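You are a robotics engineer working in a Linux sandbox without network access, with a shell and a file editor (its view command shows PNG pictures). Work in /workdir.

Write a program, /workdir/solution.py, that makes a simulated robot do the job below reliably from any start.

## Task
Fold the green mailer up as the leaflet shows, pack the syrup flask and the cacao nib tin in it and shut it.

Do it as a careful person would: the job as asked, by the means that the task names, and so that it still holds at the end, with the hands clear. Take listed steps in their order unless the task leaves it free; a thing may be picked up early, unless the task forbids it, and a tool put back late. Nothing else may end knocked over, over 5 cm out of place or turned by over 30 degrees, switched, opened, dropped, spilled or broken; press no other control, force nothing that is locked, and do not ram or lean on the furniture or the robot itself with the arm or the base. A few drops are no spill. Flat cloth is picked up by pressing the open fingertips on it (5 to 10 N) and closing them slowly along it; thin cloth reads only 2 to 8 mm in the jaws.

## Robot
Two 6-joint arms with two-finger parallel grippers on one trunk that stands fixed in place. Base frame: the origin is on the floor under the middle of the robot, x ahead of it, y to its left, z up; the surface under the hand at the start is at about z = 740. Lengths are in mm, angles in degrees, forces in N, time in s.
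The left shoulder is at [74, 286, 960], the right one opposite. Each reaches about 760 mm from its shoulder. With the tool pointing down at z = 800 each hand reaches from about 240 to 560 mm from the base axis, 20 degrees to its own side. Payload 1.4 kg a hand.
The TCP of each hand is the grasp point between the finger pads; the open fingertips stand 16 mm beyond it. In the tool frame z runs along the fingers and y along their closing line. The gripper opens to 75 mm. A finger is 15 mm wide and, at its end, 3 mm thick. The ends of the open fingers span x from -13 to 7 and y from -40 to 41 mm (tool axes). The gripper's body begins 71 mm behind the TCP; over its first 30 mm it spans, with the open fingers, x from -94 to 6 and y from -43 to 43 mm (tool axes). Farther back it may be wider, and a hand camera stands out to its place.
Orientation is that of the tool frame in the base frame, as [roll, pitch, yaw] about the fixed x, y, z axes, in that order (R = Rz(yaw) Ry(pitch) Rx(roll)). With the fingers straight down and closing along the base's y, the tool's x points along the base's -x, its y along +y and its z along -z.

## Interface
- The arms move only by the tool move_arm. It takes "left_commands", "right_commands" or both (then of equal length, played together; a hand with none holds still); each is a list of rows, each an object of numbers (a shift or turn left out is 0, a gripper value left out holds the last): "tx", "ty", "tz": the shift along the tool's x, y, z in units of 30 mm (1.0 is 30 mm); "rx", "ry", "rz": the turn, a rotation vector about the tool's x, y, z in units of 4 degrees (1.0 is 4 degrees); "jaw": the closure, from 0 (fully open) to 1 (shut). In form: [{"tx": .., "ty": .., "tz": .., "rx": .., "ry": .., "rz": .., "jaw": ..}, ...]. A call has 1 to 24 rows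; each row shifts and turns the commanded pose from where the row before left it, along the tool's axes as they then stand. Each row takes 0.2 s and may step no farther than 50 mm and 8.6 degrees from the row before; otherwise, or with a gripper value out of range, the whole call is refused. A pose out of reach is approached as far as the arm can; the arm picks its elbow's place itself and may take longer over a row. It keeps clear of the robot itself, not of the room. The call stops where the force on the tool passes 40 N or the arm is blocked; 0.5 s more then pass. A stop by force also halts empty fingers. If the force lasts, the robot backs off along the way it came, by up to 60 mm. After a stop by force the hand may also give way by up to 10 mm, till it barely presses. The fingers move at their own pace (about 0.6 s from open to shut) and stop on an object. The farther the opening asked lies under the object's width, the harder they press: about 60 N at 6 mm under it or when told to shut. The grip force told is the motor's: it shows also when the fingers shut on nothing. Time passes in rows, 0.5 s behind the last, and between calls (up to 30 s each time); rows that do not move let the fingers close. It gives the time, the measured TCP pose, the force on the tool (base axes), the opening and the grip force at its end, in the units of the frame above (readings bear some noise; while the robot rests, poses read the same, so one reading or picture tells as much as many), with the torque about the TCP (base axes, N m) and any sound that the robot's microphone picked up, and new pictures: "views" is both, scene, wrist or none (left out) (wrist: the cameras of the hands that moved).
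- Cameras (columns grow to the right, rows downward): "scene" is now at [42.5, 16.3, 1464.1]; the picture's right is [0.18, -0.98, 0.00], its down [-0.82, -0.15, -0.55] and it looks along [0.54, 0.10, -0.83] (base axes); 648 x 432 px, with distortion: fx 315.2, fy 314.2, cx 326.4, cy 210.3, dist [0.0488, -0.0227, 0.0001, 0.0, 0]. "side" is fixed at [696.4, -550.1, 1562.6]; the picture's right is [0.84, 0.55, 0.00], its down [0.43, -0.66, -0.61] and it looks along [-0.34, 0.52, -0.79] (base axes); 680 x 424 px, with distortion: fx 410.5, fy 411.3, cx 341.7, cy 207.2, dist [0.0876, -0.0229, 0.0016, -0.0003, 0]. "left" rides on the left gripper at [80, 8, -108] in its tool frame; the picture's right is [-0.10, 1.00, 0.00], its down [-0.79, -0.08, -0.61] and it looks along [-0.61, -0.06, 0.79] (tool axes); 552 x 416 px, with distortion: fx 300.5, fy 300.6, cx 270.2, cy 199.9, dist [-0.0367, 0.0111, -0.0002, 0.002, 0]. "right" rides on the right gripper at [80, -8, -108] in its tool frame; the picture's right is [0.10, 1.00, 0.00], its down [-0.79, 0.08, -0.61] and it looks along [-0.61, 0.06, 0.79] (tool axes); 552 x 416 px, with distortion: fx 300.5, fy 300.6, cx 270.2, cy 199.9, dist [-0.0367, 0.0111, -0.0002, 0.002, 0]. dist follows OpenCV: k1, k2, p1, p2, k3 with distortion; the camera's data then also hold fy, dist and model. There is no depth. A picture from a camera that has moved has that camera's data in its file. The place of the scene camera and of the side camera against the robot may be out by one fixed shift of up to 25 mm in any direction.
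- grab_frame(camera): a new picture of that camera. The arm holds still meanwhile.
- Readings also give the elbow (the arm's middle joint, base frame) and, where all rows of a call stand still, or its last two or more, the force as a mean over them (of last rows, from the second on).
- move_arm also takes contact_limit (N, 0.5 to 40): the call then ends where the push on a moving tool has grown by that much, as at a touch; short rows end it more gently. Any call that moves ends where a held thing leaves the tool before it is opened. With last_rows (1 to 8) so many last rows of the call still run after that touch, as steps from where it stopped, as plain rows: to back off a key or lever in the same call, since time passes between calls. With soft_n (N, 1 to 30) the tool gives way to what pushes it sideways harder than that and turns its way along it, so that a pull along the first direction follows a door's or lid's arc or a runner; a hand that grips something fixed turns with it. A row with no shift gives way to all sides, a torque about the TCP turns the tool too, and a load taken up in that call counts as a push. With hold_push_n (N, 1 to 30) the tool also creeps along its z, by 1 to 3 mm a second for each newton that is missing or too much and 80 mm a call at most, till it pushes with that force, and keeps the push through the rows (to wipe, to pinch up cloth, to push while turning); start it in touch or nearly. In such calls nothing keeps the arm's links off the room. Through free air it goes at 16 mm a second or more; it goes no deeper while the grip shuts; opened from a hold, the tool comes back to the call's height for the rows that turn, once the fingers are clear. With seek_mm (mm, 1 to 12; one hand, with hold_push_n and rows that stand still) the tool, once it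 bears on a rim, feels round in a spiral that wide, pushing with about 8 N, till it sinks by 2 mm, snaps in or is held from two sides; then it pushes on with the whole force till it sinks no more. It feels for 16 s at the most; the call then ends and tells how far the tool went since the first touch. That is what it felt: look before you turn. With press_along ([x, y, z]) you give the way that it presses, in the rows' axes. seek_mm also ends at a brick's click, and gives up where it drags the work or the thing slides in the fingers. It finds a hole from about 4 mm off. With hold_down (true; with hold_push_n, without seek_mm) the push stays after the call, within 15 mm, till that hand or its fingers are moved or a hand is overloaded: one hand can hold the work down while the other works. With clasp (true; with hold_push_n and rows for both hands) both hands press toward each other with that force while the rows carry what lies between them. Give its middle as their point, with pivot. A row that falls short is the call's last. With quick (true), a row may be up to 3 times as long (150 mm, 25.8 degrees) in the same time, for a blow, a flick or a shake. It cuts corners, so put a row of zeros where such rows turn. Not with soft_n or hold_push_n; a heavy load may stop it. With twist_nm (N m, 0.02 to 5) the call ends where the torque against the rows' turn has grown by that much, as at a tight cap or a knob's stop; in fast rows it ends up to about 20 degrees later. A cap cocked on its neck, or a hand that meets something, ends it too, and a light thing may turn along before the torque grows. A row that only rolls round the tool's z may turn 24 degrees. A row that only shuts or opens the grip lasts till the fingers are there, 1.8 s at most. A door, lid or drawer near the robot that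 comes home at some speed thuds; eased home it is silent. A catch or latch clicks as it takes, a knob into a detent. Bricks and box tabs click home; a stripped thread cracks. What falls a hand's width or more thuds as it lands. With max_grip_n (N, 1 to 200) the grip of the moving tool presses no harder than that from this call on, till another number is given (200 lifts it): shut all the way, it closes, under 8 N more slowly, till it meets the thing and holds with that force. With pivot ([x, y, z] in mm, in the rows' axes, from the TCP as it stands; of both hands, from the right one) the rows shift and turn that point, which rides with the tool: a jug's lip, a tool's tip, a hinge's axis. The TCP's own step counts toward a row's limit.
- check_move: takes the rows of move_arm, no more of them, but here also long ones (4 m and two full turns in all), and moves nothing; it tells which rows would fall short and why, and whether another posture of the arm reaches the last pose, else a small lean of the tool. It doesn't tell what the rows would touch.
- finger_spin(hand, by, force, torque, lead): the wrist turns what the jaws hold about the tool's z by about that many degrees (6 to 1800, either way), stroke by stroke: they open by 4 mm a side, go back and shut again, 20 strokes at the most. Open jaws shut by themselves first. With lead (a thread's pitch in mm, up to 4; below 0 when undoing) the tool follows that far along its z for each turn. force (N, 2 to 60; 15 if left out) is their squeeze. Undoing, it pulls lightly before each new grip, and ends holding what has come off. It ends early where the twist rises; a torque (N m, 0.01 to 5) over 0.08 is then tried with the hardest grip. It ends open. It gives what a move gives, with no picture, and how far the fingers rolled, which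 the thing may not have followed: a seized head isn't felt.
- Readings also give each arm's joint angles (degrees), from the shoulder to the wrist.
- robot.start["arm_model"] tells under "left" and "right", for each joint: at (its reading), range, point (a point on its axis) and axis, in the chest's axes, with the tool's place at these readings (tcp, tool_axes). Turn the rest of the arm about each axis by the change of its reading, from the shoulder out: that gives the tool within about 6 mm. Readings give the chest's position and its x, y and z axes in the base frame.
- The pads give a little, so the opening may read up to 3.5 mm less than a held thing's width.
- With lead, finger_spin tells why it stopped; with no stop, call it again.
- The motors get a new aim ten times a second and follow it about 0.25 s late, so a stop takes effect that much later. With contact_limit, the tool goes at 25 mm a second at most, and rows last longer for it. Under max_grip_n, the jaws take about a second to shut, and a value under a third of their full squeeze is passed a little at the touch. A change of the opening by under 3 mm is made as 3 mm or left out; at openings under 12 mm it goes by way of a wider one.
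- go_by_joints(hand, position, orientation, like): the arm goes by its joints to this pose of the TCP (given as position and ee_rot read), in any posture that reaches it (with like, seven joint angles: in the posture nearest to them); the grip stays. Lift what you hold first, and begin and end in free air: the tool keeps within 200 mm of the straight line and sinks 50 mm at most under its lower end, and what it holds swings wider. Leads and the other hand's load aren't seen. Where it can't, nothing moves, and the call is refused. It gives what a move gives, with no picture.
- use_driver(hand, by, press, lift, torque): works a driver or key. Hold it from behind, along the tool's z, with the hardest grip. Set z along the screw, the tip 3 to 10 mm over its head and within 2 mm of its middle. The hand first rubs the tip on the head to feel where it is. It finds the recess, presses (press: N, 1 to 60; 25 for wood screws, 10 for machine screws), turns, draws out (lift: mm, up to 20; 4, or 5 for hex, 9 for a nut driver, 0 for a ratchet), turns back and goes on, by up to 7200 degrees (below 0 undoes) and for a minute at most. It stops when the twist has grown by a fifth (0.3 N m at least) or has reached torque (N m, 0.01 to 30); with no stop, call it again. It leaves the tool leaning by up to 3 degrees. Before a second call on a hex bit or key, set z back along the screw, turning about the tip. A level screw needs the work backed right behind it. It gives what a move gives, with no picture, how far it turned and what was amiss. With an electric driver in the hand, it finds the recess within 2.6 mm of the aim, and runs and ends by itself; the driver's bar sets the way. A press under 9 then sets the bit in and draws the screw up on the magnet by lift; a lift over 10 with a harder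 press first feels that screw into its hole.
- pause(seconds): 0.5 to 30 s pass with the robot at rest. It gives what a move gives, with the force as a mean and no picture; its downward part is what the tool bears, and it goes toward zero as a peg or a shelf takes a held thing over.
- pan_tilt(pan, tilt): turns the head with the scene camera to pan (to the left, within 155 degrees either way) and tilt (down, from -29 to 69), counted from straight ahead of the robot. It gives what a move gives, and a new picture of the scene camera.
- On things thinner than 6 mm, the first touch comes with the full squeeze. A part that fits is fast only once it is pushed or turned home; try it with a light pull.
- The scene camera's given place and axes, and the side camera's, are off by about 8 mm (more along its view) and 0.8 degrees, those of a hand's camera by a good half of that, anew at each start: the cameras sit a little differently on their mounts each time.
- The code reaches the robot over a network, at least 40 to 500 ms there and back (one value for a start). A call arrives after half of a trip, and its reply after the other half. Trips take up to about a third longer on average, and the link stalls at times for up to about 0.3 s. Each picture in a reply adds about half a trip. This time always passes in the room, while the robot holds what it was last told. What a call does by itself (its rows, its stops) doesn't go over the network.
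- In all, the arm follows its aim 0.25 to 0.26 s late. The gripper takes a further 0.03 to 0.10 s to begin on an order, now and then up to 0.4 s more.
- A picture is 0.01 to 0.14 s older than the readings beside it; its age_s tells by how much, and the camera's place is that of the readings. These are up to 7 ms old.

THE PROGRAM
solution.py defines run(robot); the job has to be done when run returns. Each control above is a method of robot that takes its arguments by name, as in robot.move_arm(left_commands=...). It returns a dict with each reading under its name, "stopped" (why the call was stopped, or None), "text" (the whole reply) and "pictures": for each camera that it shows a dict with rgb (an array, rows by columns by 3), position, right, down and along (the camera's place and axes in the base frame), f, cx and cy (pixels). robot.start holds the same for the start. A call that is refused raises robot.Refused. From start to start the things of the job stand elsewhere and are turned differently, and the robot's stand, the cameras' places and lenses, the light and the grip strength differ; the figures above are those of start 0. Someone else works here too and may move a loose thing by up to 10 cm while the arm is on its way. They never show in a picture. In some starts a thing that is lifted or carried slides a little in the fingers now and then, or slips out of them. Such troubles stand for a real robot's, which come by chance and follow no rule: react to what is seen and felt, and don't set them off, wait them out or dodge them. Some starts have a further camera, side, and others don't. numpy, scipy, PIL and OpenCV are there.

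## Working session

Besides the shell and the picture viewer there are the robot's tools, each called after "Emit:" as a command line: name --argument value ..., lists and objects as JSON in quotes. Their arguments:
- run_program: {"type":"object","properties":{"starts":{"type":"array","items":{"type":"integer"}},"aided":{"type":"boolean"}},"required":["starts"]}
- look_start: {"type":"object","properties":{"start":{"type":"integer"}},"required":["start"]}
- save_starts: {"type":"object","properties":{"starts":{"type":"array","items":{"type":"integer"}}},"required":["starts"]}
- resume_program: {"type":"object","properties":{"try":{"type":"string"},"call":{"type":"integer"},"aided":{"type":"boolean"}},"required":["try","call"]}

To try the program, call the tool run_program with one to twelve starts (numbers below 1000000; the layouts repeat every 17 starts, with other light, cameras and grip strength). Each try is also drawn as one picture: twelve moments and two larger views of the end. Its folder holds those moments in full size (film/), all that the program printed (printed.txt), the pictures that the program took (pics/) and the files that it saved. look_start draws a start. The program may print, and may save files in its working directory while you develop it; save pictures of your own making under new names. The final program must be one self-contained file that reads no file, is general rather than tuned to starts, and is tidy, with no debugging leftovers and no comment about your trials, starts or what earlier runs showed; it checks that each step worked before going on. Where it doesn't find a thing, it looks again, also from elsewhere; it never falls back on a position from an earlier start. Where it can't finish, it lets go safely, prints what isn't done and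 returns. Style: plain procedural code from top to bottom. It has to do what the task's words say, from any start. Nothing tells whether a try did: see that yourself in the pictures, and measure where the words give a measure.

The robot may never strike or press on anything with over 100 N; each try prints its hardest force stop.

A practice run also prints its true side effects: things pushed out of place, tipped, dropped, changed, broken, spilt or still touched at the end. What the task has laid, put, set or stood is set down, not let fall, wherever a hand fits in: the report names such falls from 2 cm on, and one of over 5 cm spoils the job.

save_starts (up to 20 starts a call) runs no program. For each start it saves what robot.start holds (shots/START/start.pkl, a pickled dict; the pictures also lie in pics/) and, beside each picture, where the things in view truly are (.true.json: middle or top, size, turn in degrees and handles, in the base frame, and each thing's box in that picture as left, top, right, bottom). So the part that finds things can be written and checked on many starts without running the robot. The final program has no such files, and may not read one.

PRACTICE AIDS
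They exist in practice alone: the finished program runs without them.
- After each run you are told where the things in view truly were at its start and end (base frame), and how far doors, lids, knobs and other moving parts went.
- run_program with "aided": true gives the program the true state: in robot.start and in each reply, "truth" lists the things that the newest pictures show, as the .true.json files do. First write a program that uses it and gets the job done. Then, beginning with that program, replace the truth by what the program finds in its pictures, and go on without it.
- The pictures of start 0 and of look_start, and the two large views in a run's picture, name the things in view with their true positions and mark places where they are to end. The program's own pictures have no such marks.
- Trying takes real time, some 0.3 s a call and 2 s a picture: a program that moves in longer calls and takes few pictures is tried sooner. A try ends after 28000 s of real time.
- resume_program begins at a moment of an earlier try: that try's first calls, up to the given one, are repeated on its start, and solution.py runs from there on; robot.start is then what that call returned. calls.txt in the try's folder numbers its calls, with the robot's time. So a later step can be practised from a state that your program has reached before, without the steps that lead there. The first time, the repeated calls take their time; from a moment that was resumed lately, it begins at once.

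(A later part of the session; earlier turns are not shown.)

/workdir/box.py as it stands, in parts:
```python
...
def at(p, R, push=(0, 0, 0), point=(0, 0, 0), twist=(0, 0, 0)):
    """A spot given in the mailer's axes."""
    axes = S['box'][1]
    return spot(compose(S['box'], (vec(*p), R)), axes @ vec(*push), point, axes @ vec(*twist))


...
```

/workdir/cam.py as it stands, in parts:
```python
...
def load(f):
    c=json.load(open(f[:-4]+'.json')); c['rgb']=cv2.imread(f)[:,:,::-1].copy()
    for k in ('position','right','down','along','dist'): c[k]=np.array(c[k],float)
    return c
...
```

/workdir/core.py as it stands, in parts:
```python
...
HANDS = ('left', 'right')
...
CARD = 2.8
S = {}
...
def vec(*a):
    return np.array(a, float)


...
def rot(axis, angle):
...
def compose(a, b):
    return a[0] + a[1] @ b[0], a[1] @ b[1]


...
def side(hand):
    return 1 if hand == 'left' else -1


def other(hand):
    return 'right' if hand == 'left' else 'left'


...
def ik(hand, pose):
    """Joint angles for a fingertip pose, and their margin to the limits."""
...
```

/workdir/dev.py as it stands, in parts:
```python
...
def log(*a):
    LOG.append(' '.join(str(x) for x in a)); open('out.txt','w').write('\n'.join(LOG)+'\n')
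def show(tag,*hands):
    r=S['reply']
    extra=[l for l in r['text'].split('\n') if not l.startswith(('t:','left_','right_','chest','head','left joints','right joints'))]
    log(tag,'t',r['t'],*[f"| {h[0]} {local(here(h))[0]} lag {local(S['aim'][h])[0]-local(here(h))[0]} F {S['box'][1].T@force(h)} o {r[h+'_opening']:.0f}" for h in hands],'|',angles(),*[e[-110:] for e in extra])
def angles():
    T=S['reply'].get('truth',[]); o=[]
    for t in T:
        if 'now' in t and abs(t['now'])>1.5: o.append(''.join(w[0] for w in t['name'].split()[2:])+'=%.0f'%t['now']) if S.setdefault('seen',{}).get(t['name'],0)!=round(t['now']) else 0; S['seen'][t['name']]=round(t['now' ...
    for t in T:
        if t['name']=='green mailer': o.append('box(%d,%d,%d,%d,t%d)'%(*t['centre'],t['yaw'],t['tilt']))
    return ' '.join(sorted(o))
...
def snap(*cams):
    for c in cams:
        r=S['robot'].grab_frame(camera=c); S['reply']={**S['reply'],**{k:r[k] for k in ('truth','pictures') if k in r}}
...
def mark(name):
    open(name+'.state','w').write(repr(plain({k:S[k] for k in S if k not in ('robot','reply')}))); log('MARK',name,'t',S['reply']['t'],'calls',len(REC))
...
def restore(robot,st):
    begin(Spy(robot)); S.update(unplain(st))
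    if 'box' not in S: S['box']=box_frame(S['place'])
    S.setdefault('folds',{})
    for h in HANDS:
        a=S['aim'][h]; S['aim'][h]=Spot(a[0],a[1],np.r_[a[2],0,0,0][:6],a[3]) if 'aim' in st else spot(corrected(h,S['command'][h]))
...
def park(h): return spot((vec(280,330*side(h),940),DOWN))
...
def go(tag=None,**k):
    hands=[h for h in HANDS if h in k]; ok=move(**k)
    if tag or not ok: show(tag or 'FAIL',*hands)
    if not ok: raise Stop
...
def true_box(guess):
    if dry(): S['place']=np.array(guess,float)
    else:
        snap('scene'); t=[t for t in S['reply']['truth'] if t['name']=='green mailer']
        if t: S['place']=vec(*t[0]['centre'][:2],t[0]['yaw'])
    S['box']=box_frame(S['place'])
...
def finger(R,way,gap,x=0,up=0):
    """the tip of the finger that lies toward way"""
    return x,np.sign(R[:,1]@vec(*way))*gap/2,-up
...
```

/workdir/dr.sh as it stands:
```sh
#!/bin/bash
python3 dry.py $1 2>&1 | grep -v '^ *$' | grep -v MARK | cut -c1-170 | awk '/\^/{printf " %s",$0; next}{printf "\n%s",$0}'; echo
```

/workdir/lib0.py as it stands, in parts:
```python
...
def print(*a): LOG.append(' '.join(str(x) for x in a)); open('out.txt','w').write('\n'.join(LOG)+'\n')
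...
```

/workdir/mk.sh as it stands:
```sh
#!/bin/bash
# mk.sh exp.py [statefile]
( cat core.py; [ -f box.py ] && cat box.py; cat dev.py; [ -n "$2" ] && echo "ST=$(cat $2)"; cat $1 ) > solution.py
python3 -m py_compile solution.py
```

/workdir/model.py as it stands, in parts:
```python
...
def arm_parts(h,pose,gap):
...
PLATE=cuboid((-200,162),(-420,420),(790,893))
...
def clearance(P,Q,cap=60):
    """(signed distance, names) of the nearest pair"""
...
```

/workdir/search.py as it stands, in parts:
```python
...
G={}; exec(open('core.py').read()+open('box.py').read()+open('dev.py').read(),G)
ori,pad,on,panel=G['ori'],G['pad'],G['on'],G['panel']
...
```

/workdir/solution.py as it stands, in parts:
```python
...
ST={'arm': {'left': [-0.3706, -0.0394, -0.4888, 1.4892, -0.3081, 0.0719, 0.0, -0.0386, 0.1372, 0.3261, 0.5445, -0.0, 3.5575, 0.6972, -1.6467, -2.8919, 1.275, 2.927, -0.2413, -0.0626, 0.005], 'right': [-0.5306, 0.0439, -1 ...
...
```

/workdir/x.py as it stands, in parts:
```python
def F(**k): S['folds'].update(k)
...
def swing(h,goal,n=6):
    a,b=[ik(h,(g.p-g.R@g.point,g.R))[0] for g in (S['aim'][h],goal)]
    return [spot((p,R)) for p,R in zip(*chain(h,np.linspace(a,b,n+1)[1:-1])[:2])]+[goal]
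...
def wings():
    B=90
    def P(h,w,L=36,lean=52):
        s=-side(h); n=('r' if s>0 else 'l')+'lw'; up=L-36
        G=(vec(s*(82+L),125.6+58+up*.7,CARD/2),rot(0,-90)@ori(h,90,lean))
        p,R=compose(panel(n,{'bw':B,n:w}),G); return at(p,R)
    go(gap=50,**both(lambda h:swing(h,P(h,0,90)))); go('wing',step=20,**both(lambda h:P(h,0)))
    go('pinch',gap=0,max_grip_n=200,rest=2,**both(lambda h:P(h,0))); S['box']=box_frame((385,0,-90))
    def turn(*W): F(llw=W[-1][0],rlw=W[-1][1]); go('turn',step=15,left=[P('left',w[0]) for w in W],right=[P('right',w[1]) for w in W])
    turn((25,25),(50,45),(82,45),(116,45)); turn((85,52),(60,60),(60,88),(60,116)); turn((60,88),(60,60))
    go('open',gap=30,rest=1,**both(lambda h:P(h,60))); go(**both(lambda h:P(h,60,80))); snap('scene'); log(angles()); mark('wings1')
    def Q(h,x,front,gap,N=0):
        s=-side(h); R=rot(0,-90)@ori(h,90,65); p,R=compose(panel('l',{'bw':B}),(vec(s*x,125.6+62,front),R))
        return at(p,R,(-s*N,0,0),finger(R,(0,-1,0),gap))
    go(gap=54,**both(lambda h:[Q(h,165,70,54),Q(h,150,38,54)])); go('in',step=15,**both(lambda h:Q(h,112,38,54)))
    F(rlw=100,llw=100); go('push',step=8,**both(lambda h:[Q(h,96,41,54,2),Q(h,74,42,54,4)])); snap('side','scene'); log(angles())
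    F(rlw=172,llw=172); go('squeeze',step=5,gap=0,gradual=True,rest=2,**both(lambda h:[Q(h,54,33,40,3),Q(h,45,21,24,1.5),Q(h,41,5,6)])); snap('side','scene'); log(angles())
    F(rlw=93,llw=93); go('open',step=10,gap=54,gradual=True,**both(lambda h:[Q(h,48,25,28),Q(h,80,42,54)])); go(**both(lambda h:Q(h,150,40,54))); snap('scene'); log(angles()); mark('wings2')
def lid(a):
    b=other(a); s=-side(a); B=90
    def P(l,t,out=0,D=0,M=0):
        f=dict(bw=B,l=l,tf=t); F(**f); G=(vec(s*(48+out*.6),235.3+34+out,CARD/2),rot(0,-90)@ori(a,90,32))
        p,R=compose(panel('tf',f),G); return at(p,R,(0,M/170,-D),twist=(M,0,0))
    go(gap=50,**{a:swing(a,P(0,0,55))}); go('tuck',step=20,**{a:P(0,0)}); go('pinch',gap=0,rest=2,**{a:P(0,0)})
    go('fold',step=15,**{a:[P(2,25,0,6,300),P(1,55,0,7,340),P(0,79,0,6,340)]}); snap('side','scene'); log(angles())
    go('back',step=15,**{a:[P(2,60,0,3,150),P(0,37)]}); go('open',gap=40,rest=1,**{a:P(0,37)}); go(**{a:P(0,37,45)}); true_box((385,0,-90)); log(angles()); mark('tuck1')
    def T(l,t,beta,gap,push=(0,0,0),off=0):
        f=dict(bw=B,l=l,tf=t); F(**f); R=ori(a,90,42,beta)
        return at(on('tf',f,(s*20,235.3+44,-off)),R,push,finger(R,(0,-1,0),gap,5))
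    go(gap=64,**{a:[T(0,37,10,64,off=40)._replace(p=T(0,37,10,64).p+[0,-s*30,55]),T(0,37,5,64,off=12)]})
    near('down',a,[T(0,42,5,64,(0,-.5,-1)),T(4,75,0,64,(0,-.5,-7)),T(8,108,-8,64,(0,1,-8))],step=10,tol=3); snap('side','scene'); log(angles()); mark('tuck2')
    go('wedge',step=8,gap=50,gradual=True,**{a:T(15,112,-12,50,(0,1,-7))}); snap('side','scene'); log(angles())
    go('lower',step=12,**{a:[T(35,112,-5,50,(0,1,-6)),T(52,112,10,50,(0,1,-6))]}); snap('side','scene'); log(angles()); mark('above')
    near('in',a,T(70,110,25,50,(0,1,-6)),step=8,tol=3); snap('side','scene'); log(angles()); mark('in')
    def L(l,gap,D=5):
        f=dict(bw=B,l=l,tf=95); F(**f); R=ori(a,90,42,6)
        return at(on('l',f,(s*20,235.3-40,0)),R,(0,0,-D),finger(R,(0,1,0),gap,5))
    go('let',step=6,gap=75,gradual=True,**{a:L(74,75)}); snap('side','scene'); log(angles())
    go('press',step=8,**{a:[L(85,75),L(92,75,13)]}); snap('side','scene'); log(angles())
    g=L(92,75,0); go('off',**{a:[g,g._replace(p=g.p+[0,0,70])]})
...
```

View /workdir/v/a.png

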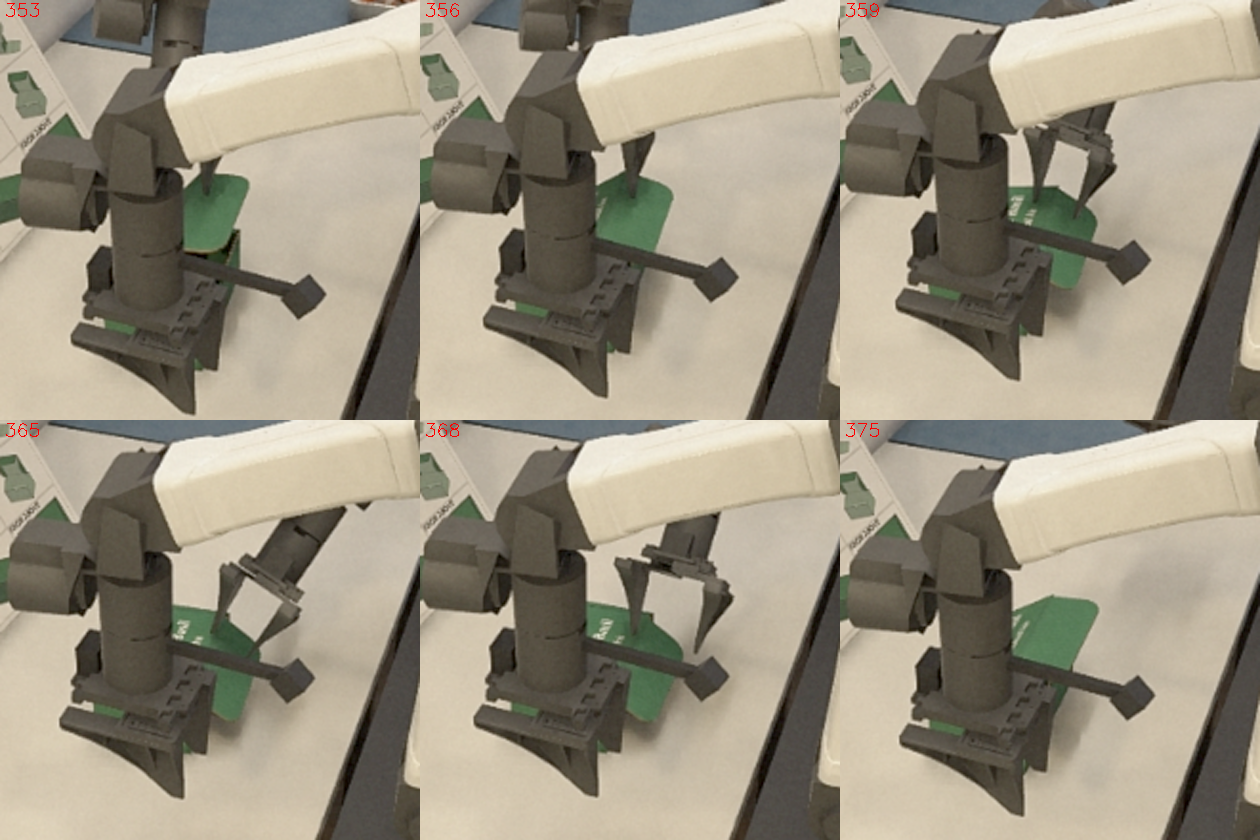

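```bash
cd /workdir; cat model.py | head -120; cat dry.py; cat search.py | head -40; python3 - <<'E'
import json,glob
for i in range(17):
    f=glob.glob('shots/%d/**/*scene*.true.json'%i,recursive=True)[0]
    T=json.load(open(f)); T=T if isinstance(T,list) else T.get('things',T)
    print(i,[(t['name'],[round(v) for v in t['centre'][:2]],t.get('size'),t.get('yaw')) for t in T if 'mailer' not in t['name'] and 'flask' not in t['name'] and 'tin' not in t['name']])
E
```

```text
"""offline geometry: convex pieces of hands, arms, box; distances; rendering"""
import numpy as np, cv2, itertools
from scipy.spatial import ConvexHull
from core import *
def cuboid(x,y,z): return np.array(list(itertools.product(x,y,z)),float)
def cyl(a,b,r,n=10):
    a,b=np.array(a,float),np.array(b,float); d=unit(b-a); F=frame(d,vec(1,.3,.2) if abs(d[0])<.8 else vec(0,1,.2))
    c=[r*(np.cos(t)*F[:,0]+np.sin(t)*F[:,1]) for t in np.arange(n)*2*np.pi/n]
    return np.vstack([a+c,b+c])
SECT=[(0,-5,3),(20,-23,5.5),(35,-37,10),(55,-62,19),(70,-90,27),(84,-92,27)]
def hand_parts(h,gap):
    P={}
    for s in (1,-1):
        for k in range(len(SECT)-1):
            P['f%+d.%d'%(s,k)]=np.vstack([cuboid((x,6),(s*gap/2,s*(gap/2+t)),(-d,)) for d,x,t in SECT[k:k+2]])
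    P['body']=cuboid((-94,6),(-48,48),(-84,-117))
    P['motor']=cyl((-44,0,-117),(-44,0,-182),31)
    y=8*side(h)
    P['cam']=cuboid((-14,14),(-14,14),(-14,14))@rot(1,-38).T+[86,y,-134]
    P['rod']=cyl((-20,y*.3,-150),(80,y,-140),6,6)
    return P
def arm_parts(h,pose,gap):
    out={k:v@pose[1].T+pose[0] for k,v in hand_parts(h,gap).items()}
    q=ik(h,pose)[0]; p,R,O,A=chain(h,q); O=O[0]; A=A[0]
    out['j5']=cyl(O[4]-A[4]*side(h)*32,O[4]+A[4]*side(h)*88,31); out['l45b']=cyl(O[3],O[4]+A[4]*side(h)*60,30)
    out['j4']=cyl(O[3]-A[3]*38,O[3]+A[3]*38,33)
    out['l45']=cyl(O[3],O[4],30)
    d=unit(O[3]-O[2]); n=np.cross(A[2],d)
    e=O[2]+ (O[3]-O[2]) - 245*unit(rv(A[2]*13.76)@d)
    out['fore']=cyl(e+40*unit(O[3]-e),O[3],32)
    out['elbow']=cyl(O[2]-A[2]*50,O[2]+A[2]*50,45)
    out['upper']=cyl(O[1],O[2],38)
    return out
PLATE=cuboid((-200,162),(-420,420),(790,893))
def gjk(A,B):
    """distance between convex hulls of point sets (0 if they overlap)"""
    from scipy.optimize import nnls
    v=A.mean(0)-B.mean(0); W=[]
    for it in range(40):
        w=A[np.argmin(A@v)]-B[np.argmax(B@v)]
        if W and v@v-v@w<1e-3*np.sqrt(v@v)+1e-9: break
        W.append(w); M=np.array(W).T
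        lam=nnls(np.vstack([M,np.full(len(W),1e4)]),np.r_[0,0,0,1e4])[0]; lam/=lam.sum()
        v=M@lam; W=[x for x,l in zip(W,lam) if l>1e-9]
        if v@v<1e-3: return 0.
    return norm(v)
def depth(A,B):
    D=(A[:,None]-B[None]).reshape(-1,3)
    try: return float(ConvexHull(D).equations[:,3].max())
    except Exception: return 0.
def clearance(P,Q,cap=60):
    """(signed distance, names) of the nearest pair"""
    cs=lambda D:[(k,v,v.mean(0),np.linalg.norm(v-v.mean(0),axis=1).max()) for k,v in D.items()]
    pairs=sorted([(norm(c-d)-r-s,k,l,v,w) for k,v,c,r in cs(P) for l,w,d,s in cs(Q)],key=lambda t:t[0])
    best=(cap,'','')
    for lb,k,l,v,w in pairs:
        if lb>max(best[0],0): break
        g=gjk(v,w)
        if g==0: g=depth(v,w)
        if g<best[0]: best=(round(g,1),k,l)
    return best
# panels: parent, hinge point, outward direction, polygon (flat coordinates)
PAN={'base':(None,None,None,[(-93.2,-56.5),(93.2,-56.5),(93.2,56.5),(-93.2,56.5)]),
 'fw':('base',(0,-56.5),(0,-1),[(-90,-124.6),(90,-124.6),(90,-56.5),(-90,-56.5)]),
 'bw':('base',(0,56.5),(0,1),[(-90,56.5),(90,56.5),(90,125.6),(-90,125.6)]),
 'l':('bw',(0,125.6),(0,1),[(-83,125.6),(83,125.6),(83,235.3),(-83,235.3)]),
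 'tf':('l',(0,235.3),(0,1),[(-77.7,235.3),(77.7,235.3),(77.7,279),(75.5,288),(69,295),(60,297.3),(-60,297.3),(-69,295),(-75.5,288),(-77.7,279)])}
for n,s in (('r',1),('l',-1)):
    m=lambda L:[(s*x,y) for x,y in L]
    PAN[n+'ow']=('base',(s*93.2,0),(s,0),m([(93.2,-57.2),(162.3,-57.2),(162.3,57.2),(93.2,57.2)]))
    PAN[n+'wt']=(n+'ow',(s*162.3,0),(s,0),m([(162.3,-53.2),(169,-53.2),(169,53.2),(162.3,53.2)]))
    PAN[n+'iw']=(n+'wt',(s*169,0),(s,0),m([(169,-53.2),(235.7,-50.8),(235.7,50.8),(169,53.2)]))
    PAN[n+'fe']=('fw',(s*90,0),(s,0),m([(90,-122.5),(120,-121),(143,-108),(143,-62),(140,-58.8),(90,-58.8)]))
    PAN[n+'be']=('bw',(s*90,0),(s,0),m([(90,122.5),(120,121),(143,108),(143,62),(140,58.8),(90,58.8)]))
    PAN[n+'lw']=('l',(s*82,0),(s,0),m([(82,127),(100,131.7),(112.5,138.3),(125,148.7),(135,161),(142.5,174),(142.5,207.5),(82,229)]))
def panel_poses(A):
    T={}
    for k,(par,c,u,poly) in PAN.items():
        if par is None: T[k]=(np.zeros(3),np.eye(3)); continue
        c=vec(*c,1.4); R=rv(np.cross(vec(*u,0),[0,0,1])*A.get(k,0)); T[k]=compose(T[par],(c-R@c,R))
    return T
def box_parts(A,B=(np.zeros(3),np.eye(3))):
    out={}
    for k,T in panel_poses(A).items():
        T=compose(B,T); out[k]=np.array([(x,y,z) for x,y in PAN[k][3] for z in (0,2.8)])@T[1].T+T[0]
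    return out
def render(groups,eye,look,size=(520,420),f=900,base=None,proj=None):
    """groups: list of (dict of point sets, colour); z-buffered"""
    eye=np.array(eye,float); z=unit(np.array(look,float)-eye); x=unit(np.cross(z,[0,1e-3,1])); R=np.column_stack([x,np.cross(z,x),z])
    img=np.full((size[1],size[0],3),235,np.uint8); zb=np.zeros(size[::-1])
    for D,col in groups:
        for P in D.values():
            H=ConvexHull(P); Y=(P-eye)@R
            if Y[:,2].min()<20: continue
            uv=Y[:,:2]/Y[:,2:]*f+np.array(size)/2
            for s,e in zip(H.simplices,H.equations):
                if e[:3]@eye+e[3]<=0: continue
                a,b=np.clip(uv[s].min(0).astype(int),0,size),np.clip(uv[s].max(0).astype(int)+2,0,size)
                if (b<=a).any(): continue
                m=np.zeros((b-a)[::-1],np.uint8); cv2.fillConvexPoly(m,np.int32((uv[s]-a)*16),1,8,4)
                v,u=np.nonzero(m); u=u+a[0]; v=v+a[1]
                d=np.c_[(u-size[0]/2)/f,(v-size[1]/2)/f,np.ones(len(u))]@(R.T@e[:3])/-(e[:3]@eye+e[3]); d=np.clip(d,1/Y[s,2].max(),1/Y[s,2].min())
                ok=d>zb[v,u]; zb[v[ok],u[ok]]=d[ok]
                img[v[ok],u[ok]]=np.array(col)*(.55+.45*(e[:3]@unit([-.4,.3,.85])))
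    return img
def wire(img,pic,cam,D,col,k=1):
    for P in D.values():
        if ((P-cam[0])@cam[1][:,2]).min()<20: continue
        uv=project(pic,cam,P); cv2.polylines(img,[cv2.convexHull(np.int32((uv+.5)*k))],True,col,1,cv2.LINE_AA)
"""python3 dry.py [frames]: run solution.py against a kinematic stand-in and report clearances"""
import sys,os,numpy as np,cv2,pickle
import model
from model import *
from mont import mont
G={'__name__':'dry'}; src=open('solution.py').read(); os.makedirs('drydir',exist_ok=True); st0=pickle.load(open('shots/1/start.pkl','rb')); os.chdir('drydir')
exec(compile(src,'solution.py','exec'),G); SS=G['S']; G['DRY']=True
want=[int(a) for a in sys.argv[1].split(',')] if len(sys.argv)>1 and sys.argv[1] else []
pend={}; gaps={h:0 for h in HANDS}; now={}; cmd={}; frames=[]; N=[0]; last=[None]
rf=G['rows_for']
def rows_for(h,spots): pend[h]=spots; return rf(h,spots)
G['rows_for']=rows_for; G['show']=lambda tag,*h: print('    ^',tag); G['log']=lambda *a: print('   ',*a); G['ang']=lambda n: SS.get('folds',{}).get(n,0); G['snap']=lambda *a:None
class Fake:
    start=st0; t=0
    def reply(s):
        r=dict(st0,stopped=None,text='',t=round(s.t,1))
        for h in now:
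            p,R=G['commanded'](h,now[h]._replace(push=np.zeros(6))); r[h+'_position']=list(p-16*R[:,2]); r[h+'_ee_rot']=list(Rotation.from_matrix(R).as_euler('xyz',degrees=True)); r[h+'_opening']=gaps[h]; r[h+'_ft_force']=list(-now[h].push[:3])
        return r
    def pause(s,**k): s.t+=k['seconds']; return s.reply()
    def __getattr__(s,n): return lambda **k: s.reply()
    def move_arm(s,**k):
        hs=[h for h in HANDS if h+'_commands' in k]; n=len(k[hs[0]+'_commands']); s.t+=.2*n+.8; N[0]+=1
        for h in HANDS: now.setdefault(h,SS['aim'][h])
        for h in hs:
            for r in k[h+'_commands']:
                assert np.hypot(np.hypot(r['tx'],r['ty']),r['tz'])*30<=50 and np.hypot(np.hypot(r['rx'],r['ry']),r['rz'])*4<=8.6,r
                if 'jaw' in r: gaps[h]=75*(1-r['jaw'])
        w={}; B=SS['box']; A1=SS.get('folds',{})
        state=repr((B,A1)); still=state==last[0]; last[0]=state
        def note(key,v):
            if key not in w or v[0]<w[key][0]: w[key]=v
        for i in sorted(set(range(n-1,-1,-1 if n<8 else -2))):
            for h in hs: now[h]=pend[h][i]
            act={h:arm_parts(h,(now[h].p-now[h].R@now[h].point,now[h].R),gaps[h]) for h in HANDS}
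            cp={h:G['commanded'](h,now[h]) for h in HANDS}; com={h:arm_parts(h,cp[h],gaps[h]) for h in HANDS}
            box=box_parts(A1,B)
            note('hands',clearance(act['left'],act['right'],40)+(i,)); note('cmd',clearance(com['left'],com['right'],30)+(i,))
            for h in hs:
                q,m=ik(h,cp[h]); note('ik',(round(m),h[0],np.int32(q),i))
                note('plate',clearance({k:v for k,v in com[h].items() if k not in('upper',)},{'':PLATE},40)+(h[0],i))
                big={k:v for k,v in act[h].items() if not k.endswith('.0')}
                note('table',min((round(v[:,2].min()-740,1),k,h[0],i) for k,v in big.items()))
            for h in HANDS:
                big={k:v for k,v in act[h].items() if not k.endswith('.0')}
                if i==n-1 or still: note('box'+h[0],clearance(big,box,15)+(i,))
        lim=dict(hands=40,cmd=30,ik=12,plate=40,table=8,boxl=15,boxr=15)
        print(N[0],'t%.0f'%s.t,''.join(h[0] for h in hs),n,*['| %s %s'%(k,' '.join(str(x) for x in v)) for k,v in w.items() if v[0]<lim[k]])
        if N[0] in want:
            g=[(act['left'],(200,140,90)),(act['right'],(90,140,220)),(box,(90,190,90)),({'':PLATE},(120,120,120))]; L=B[0]+[0,0,70]; zoom=float(os.environ.get('Z',750))
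            for e in ((-700,0,330),(-80,-750,200),(-60,0,900)):
                im=render(g[:3] if e[0]<-500 else g,L+e,L,(440,360),zoom); cv2.putText(im,str(N[0]),(4,16),0,.6,(0,0,0)); frames.append(im)
        return s.reply()
G['run'](Fake()); os.chdir('..')
if frames: mont(frames,'v/a.png',3)
"""search hand orientations for clearance along a list of (point, folds, gap[, tool point])"""
from model import *
import core, pickle, itertools
G={}; exec(open('core.py').read()+open('box.py').read()+open('dev.py').read(),G)
ori,pad,on,panel=G['ori'],G['pad'],G['on'],G['panel']
def score(h,R,path,B=(vec(375,0,740),rot(2,-90)),skip=('.0',),extra=None):
    worst=(99,)
    poses=[compose(B,(vec(*p)-R@vec(*(t[0] if t else (0,0,0))),R)) for p,f,g,*t in path]
    for k,pose in enumerate(poses):
        q,m=ik(h,pose); worst=min(worst,(round(m/1.5,1),'ik',k,tuple(np.int32(q).tolist())))
    if worst[0]<4: return worst
    for k,(pose,(p,f,g,*t)) in enumerate(zip(poses,path)):
        P={n:v for n,v in arm_parts(h,pose,g).items() if not n.endswith(skip) and n!='upper'}
        worst=min(worst,min((round(v[:,2].min()-744,1),'table',k,n) for n,v in P.items()))
        if worst[0]<0: return worst
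        c=clearance(P,box_parts(f,B),20); worst=min(worst,(c[0],'box',k,c[1:]))
        c=clearance(P,{'':PLATE},60); worst=min(worst,(c[0]/3,'plate',k,c[1:]))
        if worst[0]<0: return worst
    return worst
def best(h,path,yaws,leans,azs,n=6,**k):
    s=-side(h); out=[]
    for y,l,a in itertools.product(yaws,leans,azs): out.append((score(h,rot(2,s*a)@ori(h,y,l),path,**k),(y,l,a)))
    for o in sorted(out,key=lambda o:-o[0][0])[:n]: print(o)
0 []
1 []
2 []
3 []
4 []
5 []
6 []
7 []
8 []
9 []
10 []
11 []
12 []
13 []
14 []
15 []
16 []
```

```bash
cd /workdir; cat > t.py <<'E'
from search import *
h='right'; s=1
def pose(B,l,t,lam,x0=48):
    f=dict(bw=90,l=l,tf=t); Gp=(vec(s*x0,235.3+34,1.4),rot(0,-90)@ori(h,90,lam))
    return compose(B,compose(panel('tf',f),Gp))
for xc in (385,420,450,480):
  for yc in (0,80,160):
    best=[]
    for yaw in (-130,-120,-110,-100,-90,-80,-70,-60,-50,-40,-30):
      for lam in (0,15,30,45,60):
        B=(vec(xc,yc,740),rot(2,yaw)); m=0
        for t in range(0,140,3):
            p=pose(B,0,t,lam)
            if ik(h,p)[1]<(6 if t>10 else 8): break
            m=t
        best.append((m,yaw,lam))
    print(xc,yc,sorted(best)[::-1][:5])
E
python3 t.py
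```

```text
385 0 [(90, -120, 15), (87, -100, 15), (87, -110, 15), (87, -120, 30), (87, -130, 30)]
385 80 [(90, -110, 30), (90, -120, 30), (90, -130, 45), (90, -130, 30), (87, -100, 30)]
385 160 [(93, -110, 45), (93, -110, 30), (93, -120, 45), (93, -120, 30), (93, -130, 60)]
420 0 [(90, -120, 15), (90, -130, 30), (87, -110, 15), (87, -120, 30), (84, -100, 30)]
420 80 [(90, -110, 30), (90, -120, 30), (90, -130, 45), (90, -130, 30), (87, -100, 30)]
420 160 [(96, -120, 45), (96, -130, 60), (96, -130, 45), (93, -100, 45), (93, -110, 45)]
450 0 [(90, -130, 30), (87, -110, 30), (87, -120, 30), (87, -130, 45), (84, -100, 30)]
450 80 [(93, -120, 30), (93, -130, 45), (93, -130, 30), (90, -110, 30), (90, -120, 45)]
450 160 [(99, -130, 60), (99, -130, 45), (96, -110, 45), (96, -120, 60), (96, -120, 45)]
480 0 [(90, -120, 30), (90, -130, 30), (87, -110, 30), (87, -130, 45), (84, -90, 60)]
480 80 [(93, -130, 45), (93, -130, 30), (90, -90, 60), (90, -100, 45), (90, -110, 45)]
480 160 [(102, -130, 60), (102, -130, 45), (99, -120, 60), (99, -120, 45), (96, -100, 60)]
```

```bash
cd /workdir; cat > t.py <<'E'
import pickle,sys
from search import *
R=pickle.load(open('runs/041_start1/rec.pkl','rb')); S=G['S']
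for i,(n,k,c,o,st) in enumerate(R):
    if n!='move_arm' or not 26<i<44: continue
    S.update(G['unplain'](eval(st))); S['reply']=o
    for h in HANDS: a=S['aim'][h]; S['aim'][h]=G['Spot'](*a)
    S['seen']={}
    print(i,o['t'],G['local'](G['here']('right'))[0].round(0),'aim',G['local'](S['aim']['right'])[0].round(0),(S['box'][1].T@G['force']('right')).round(1),o['right_opening'],G['angles']())
E
python3 t.py; grep -n . runs/041_start1/calls.txt | sed -n '285,300p'
```

```text
29 525.9 [ 51.  34. 206.] aim [ 48.  36. 207.] [ 1.8 -1.5  0.1] 2.0 box(390,3,742,-89,t0) bw=89 fw=89 liw=88 llw=96 lwt=92 rfe=90 riw=87 rlw=95 row=90 rwt=92 tf=40
30 527.3 [ 49.  35. 209.] aim [ 48.  36. 207.] [ 0.6 -0.9 -0.8] 39.9 box(390,4,741,-89,t0) bw=89 fw=89 liw=88 llw=96 lwt=92 rfe=90 riw=87 rlw=95 row=90 rwt=92 tf=40
31 528.5 [ 74.  11. 246.] aim [ 75.   9. 243.] [-0.1 -0.4 -0.1] 39.9 box(390,4,741,-89,t0) bw=89 fw=89 liw=88 llw=96 lwt=92 rfe=90 riw=87 rlw=95 row=90 rwt=92 tf=40
33 531.1 [ 24.  39. 221.] aim [ 20.  41. 223.] [ 0.8 -0.9 -0.1] 64.0 box(390,4,741,-89,t0) bw=89 fw=89 lbe=90 llw=96 lwt=92 rfe=90 riw=87 rlw=95 row=90 rwt=92 tf=40
34 533.9 [ 29. -14. 150.] aim [ 20.   1. 161.] [ 0.1 -2.   2.9] 64.4 box(408,6,741,-87,t0) bw=91 fw=90 l=40 liw=88 llw=96 lwt=91 rfe=90 riw=88 rlw=95 row=90 rwt=92 tf=65
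35 534.9 [ 23.   7. 150.] aim [ 11.  17. 172.] [-0.2 -5.7  3. ] 64.4 box(430,13,741,-85,t0) bw=91 fw=90 l=40 liw=88 llw=96 lwt=91 rfe=90 riw=88 rlw=95 row=90 rwt=92 tf=59
36 535.9 [ 21.   9. 156.] aim [  8.  11. 183.] [-1.3  2.2  2.9] 64.0 box(430,13,741,-85,t0) bw=91 fw=90 l=39 liw=88 llw=96 lwt=91 rfe=90 riw=88 rlw=95 row=90 rwt=92 tf=55
37 536.9 [ 21.   9. 160.] aim [  7.   3. 188.] [-1.1  2.5  0.7] 64.0 box(430,13,741,-85,t0) bw=91 fw=90 l=37 liw=88 llw=96 lwt=91 rfe=90 riw=88 rlw=95 row=90 rwt=92 tf=48
40 540.2 [ 25.  -6. 134.] aim [ 20.  -8. 151.] [-0.4 -1.4  1.6] 49.2 box(433,13,741,-84,t0) bw=91 fw=90 l=52 liw=88 llw=96 lwt=91 rfe=90 riw=88 rlw=95 row=90 rwt=92 tf=52
43 543.2 [ 31. -40.  84.] aim [ 20. -43.  96.] [-2.2  3.4  0.9] 49.2 box(431,12,741,-85,t0) bw=91 fw=90 l=78 lfe=90 liw=88 llw=96 lwt=91 rfe=90 riw=88 rlw=95 row=90 rwt=92 tf=42
285:285 518.0 s move_arm
286:286 519.6 s move_arm
287:287 522.8 s move_arm
288:288 523.1 s grab_frame
289:289 523.5 s grab_frame
290:290 525.9 s move_arm
291:291 527.3 s move_arm
292:292 528.5 s move_arm
293:293 528.8 s grab_frame
294:294 531.1 s move_arm
295:295 533.9 s move_arm
296:296 534.9 s move_arm
297:297 535.9 s move_arm
298:298 536.9 s move_arm
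299:299 537.2 s grab_frame
300:300 537.6 s grab_frame
```

```bash
cd /workdir; cat > t.py <<'E'
from search import *
h='right'; s=1
for xc in (370,385):
  B=(vec(xc,0,740),rot(2,-90))
  for lean in (25,35,45,55):
    row=[]
    for l,t,beta in ((-5,68,-15),(-5,68,-25),(-5,68,-35),(0,112,-35),(20,115,-12),(45,115,13),(66,115,34),(90,92,15),(90,92,30)):
        f=dict(bw=90,l=l,tf=t); R=ori(h,90,lean,beta); R=rot(0,beta)@ori(h,90,lean)
        p=on('tf',f,(15,235.3+46,0)); p=p-R@vec(*G['finger'](R,(0,-1,0),55,5))
        q,m=ik(h,compose(B,(p,R))); c=clearance({k:v for k,v in arm_parts(h,compose(B,(p,R)),55).items() if k!='upper'},{'':PLATE},60)[0]
        row.append((round(m),round(c)))
    print(xc,lean,row)
E
python3 t.py
```

```text
370 25 [(-7, 60), (-20, 60), (-27, 60), (-23, 60), (25, 60), (63, 60), (41, 60), (51, 60), (40, 53)]
370 35 [(11, 60), (-13, 60), (-23, 60), (-19, 60), (36, 60), (54, 60), (33, 60), (43, 60), (32, 54)]
370 45 [(24, 60), (9, 60), (-11, 60), (6, 60), (44, 60), (47, 60), (27, 60), (37, 60), (26, 49)]
370 55 [(33, 60), (25, 60), (11, 60), (23, 60), (36, 60), (41, 60), (23, 60), (32, 60), (23, 33)]
385 25 [(-13, 60), (-20, 60), (-31, 60), (-23, 60), (23, 60), (64, 60), (43, 60), (54, 60), (42, 60)]
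385 35 [(6, 60), (-16, 60), (-23, 60), (-19, 60), (34, 60), (57, 60), (35, 60), (46, 60), (35, 60)]
385 45 [(20, 60), (3, 60), (-18, 60), (-1, 60), (44, 60), (50, 60), (29, 60), (40, 60), (29, 57)]
385 55 [(33, 60), (21, 60), (6, 60), (18, 60), (35, 60), (44, 60), (26, 60), (35, 60), (26, 43)]
```

```bash
cd /workdir
python3 - <<'E'
s=open('e19.py').read()
i=s.index('def lid(a):')
s=s[:i]+'''def look(): snap('left'); log(angles())
def lid(a):
    b=other(a); s=-side(a); B=90
    def P(l,t,out=0,H=0,D=0,M=0):
        f=dict(bw=B,l=l,tf=t); F(**f); G=(vec(s*(40+out*.5),235.3+34+out,CARD/2),rot(0,-90)@ori(a,90,28))
        p,R=compose(panel('tf',f),G); return at(p,R,(0,H,-D),twist=(M,0,0))
    go(gap=50,**{a:swing(a,P(0,0,55))}); go('tuck',step=20,**{a:P(0,0)}); go('pinch',gap=0,rest=2,**{a:P(0,0)})
    go('fold1',step=15,**{a:[P(-12,18,0,.5,4,80),P(-28,48,0,-.3,6,155)]}); look()
    go('fold2',step=15,**{a:[P(-38,82,0,-.8,7,245),P(-45,124,0,-1,8,350)]}); look()
    go('back',step=15,**{a:[P(-35,95,0,0,3,150),P(-12,62)]}); go('open',gap=40,rest=1,**{a:P(-12,62)}); go(**{a:P(-12,62,45)}); true_box((385,0,-90)); look(); mark('tuck1')
    def T(l,t,beta,gap,H=0,D=0,off=0,lean=55):
        f=dict(bw=B,l=l,tf=t); F(**f); R=rot(0,beta)@ori(a,90,lean)
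        return at(on('tf',f,(s*5,235.3+46,-off)),R,(0,H,-D),finger(R,(0,-1,0),gap,5))
    g=T(-12,62,-22,68,off=15)
    go(gap=68,**{a:[T(-12,62,5,68)._replace(p=g.p+S['box'][1]@[s*50,-30,50]),g._replace(p=g.p+S['box'][1]@[s*10,0,20]),g]}); show('over',a); look()
    go('down1',step=8,**{a:[T(-12,64,-25,68,-.5,1),T(-10,88,-28,68,.9,4.6)]}); look()
    go('down2',step=8,**{a:[T(-6,116,-30,68,2,7.3)]}); look(); mark('tuck2')
    go('wedge',step=8,gap=50,gradual=True,rest=1,**{a:T(-2,117,-30,50,1.5,7)}); look()
    go('lower1',step=12,**{a:[T(10,117,-20,50,1.6,6),T(30,117,0,50,2,5,lean=48)]}); look()
    go('lower2',step=10,**{a:[T(48,117,18,50,1.8,4.5,lean=42)]}); look(); mark('above')
    go('in',step=8,**{a:T(66,116,34,50,1.2,4,lean=40)}); look(); mark('in')
    def L(l,gap,beta,D=5):
        f=dict(bw=B,l=l,tf=95); F(**f); R=rot(0,beta)@ori(a,90,40)
        return at(on('l',f,(s*5,235.3-43,0)),R,(0,0,-D),finger(R,(0,1,0),gap,5))
    go('let',step=6,gap=75,gradual=True,**{a:L(69,75,20,4)}); look()
    go('press',step=8,**{a:[L(85,75,12),L(92,75,12,13)]}); look()
    g=L(92,75,12,0); go('off',**{a:[g,g._replace(p=g.p+[0,0,70])]}); look()
def main(robot):
    restore(robot,ST); S['folds'].update(fw=90,bw=90); a='right'; b='left'; true_box((368,5,-90))
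    wings(); true_box((385,0,-90)); go(gap=75,left=swing(b,at((-190,10,130),ori(b,90,45)))); lid(a)
    go(right=park(a),left=park(b)); snap('side','scene'); log(angles())
'''
s=s.replace("snap('side','scene'); log(angles())\n    F(rlw=172","\n    F(rlw=172").replace("]); snap('side','scene'); log(angles())","])").replace("])); snap('side','scene'); log(angles())","]))")
open('e20.py','w').write(s)
E
cat steps.py e20.py > x.py; ./mk.sh x.py runs/040_start1/packed.state; ./dr.sh 15,19,22,24,27,29 | tail -22
```

```text
13 t31 lr 7 | boxl 7.4 f-1.1 llw 6 | boxr 7.4 f+1.1 rlw 6     ^ open
14 t33 lr 3
15 t35 l 6
16 t37 r 7 | ik 11 r [ 27  30  54  76  65 -59] 6
17 t39 r 4     ^ tuck
18 t40 r 3 | boxr -1.4 f+1.1 tf 0     ^ pinch
19 t42 r 4 | boxr -1.4 f-1.1 tf 3     ^ fold1
20 t44 r 8 | plate 28.1 j4  r 7 | boxr -1.4 f-1.1 tf 7     ^ fold2
21 t47 r 10 | boxr -1.4 f-1.1 tf 9     ^ back
22 t48 r 2     ^ open
23 t49 r 2
24 t53 r 13     ^ over
25 t55 r 6 | boxr 10.2 f+1.1 tf 5     ^ down1
26 t56 r 4 | boxr 6.8 f+1.1 tf 3     ^ down2
27 t58 r 3 | boxr 6.1 f+1.1 tf 2     ^ wedge
28 t59 r 5 | boxr 6.6 f-1.1 l 4     ^ lower1
29 t61 r 4 | boxr 7.4 f-1.1 l 3     ^ lower2
30 t63 r 4 | boxr 6.8 f-1.1 l 3     ^ in
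31 t65 r 8 | boxr 11.1 f-1.1 l 7     ^ let
32 t68 r 9 | plate 34.0 f+1.4  r 8 | boxr 14.5 f-1.1 l 8     ^ press
33 t70 r 7 | boxr 14.5 f-1.1 l 0     ^ off
34 t74 lr 15
```

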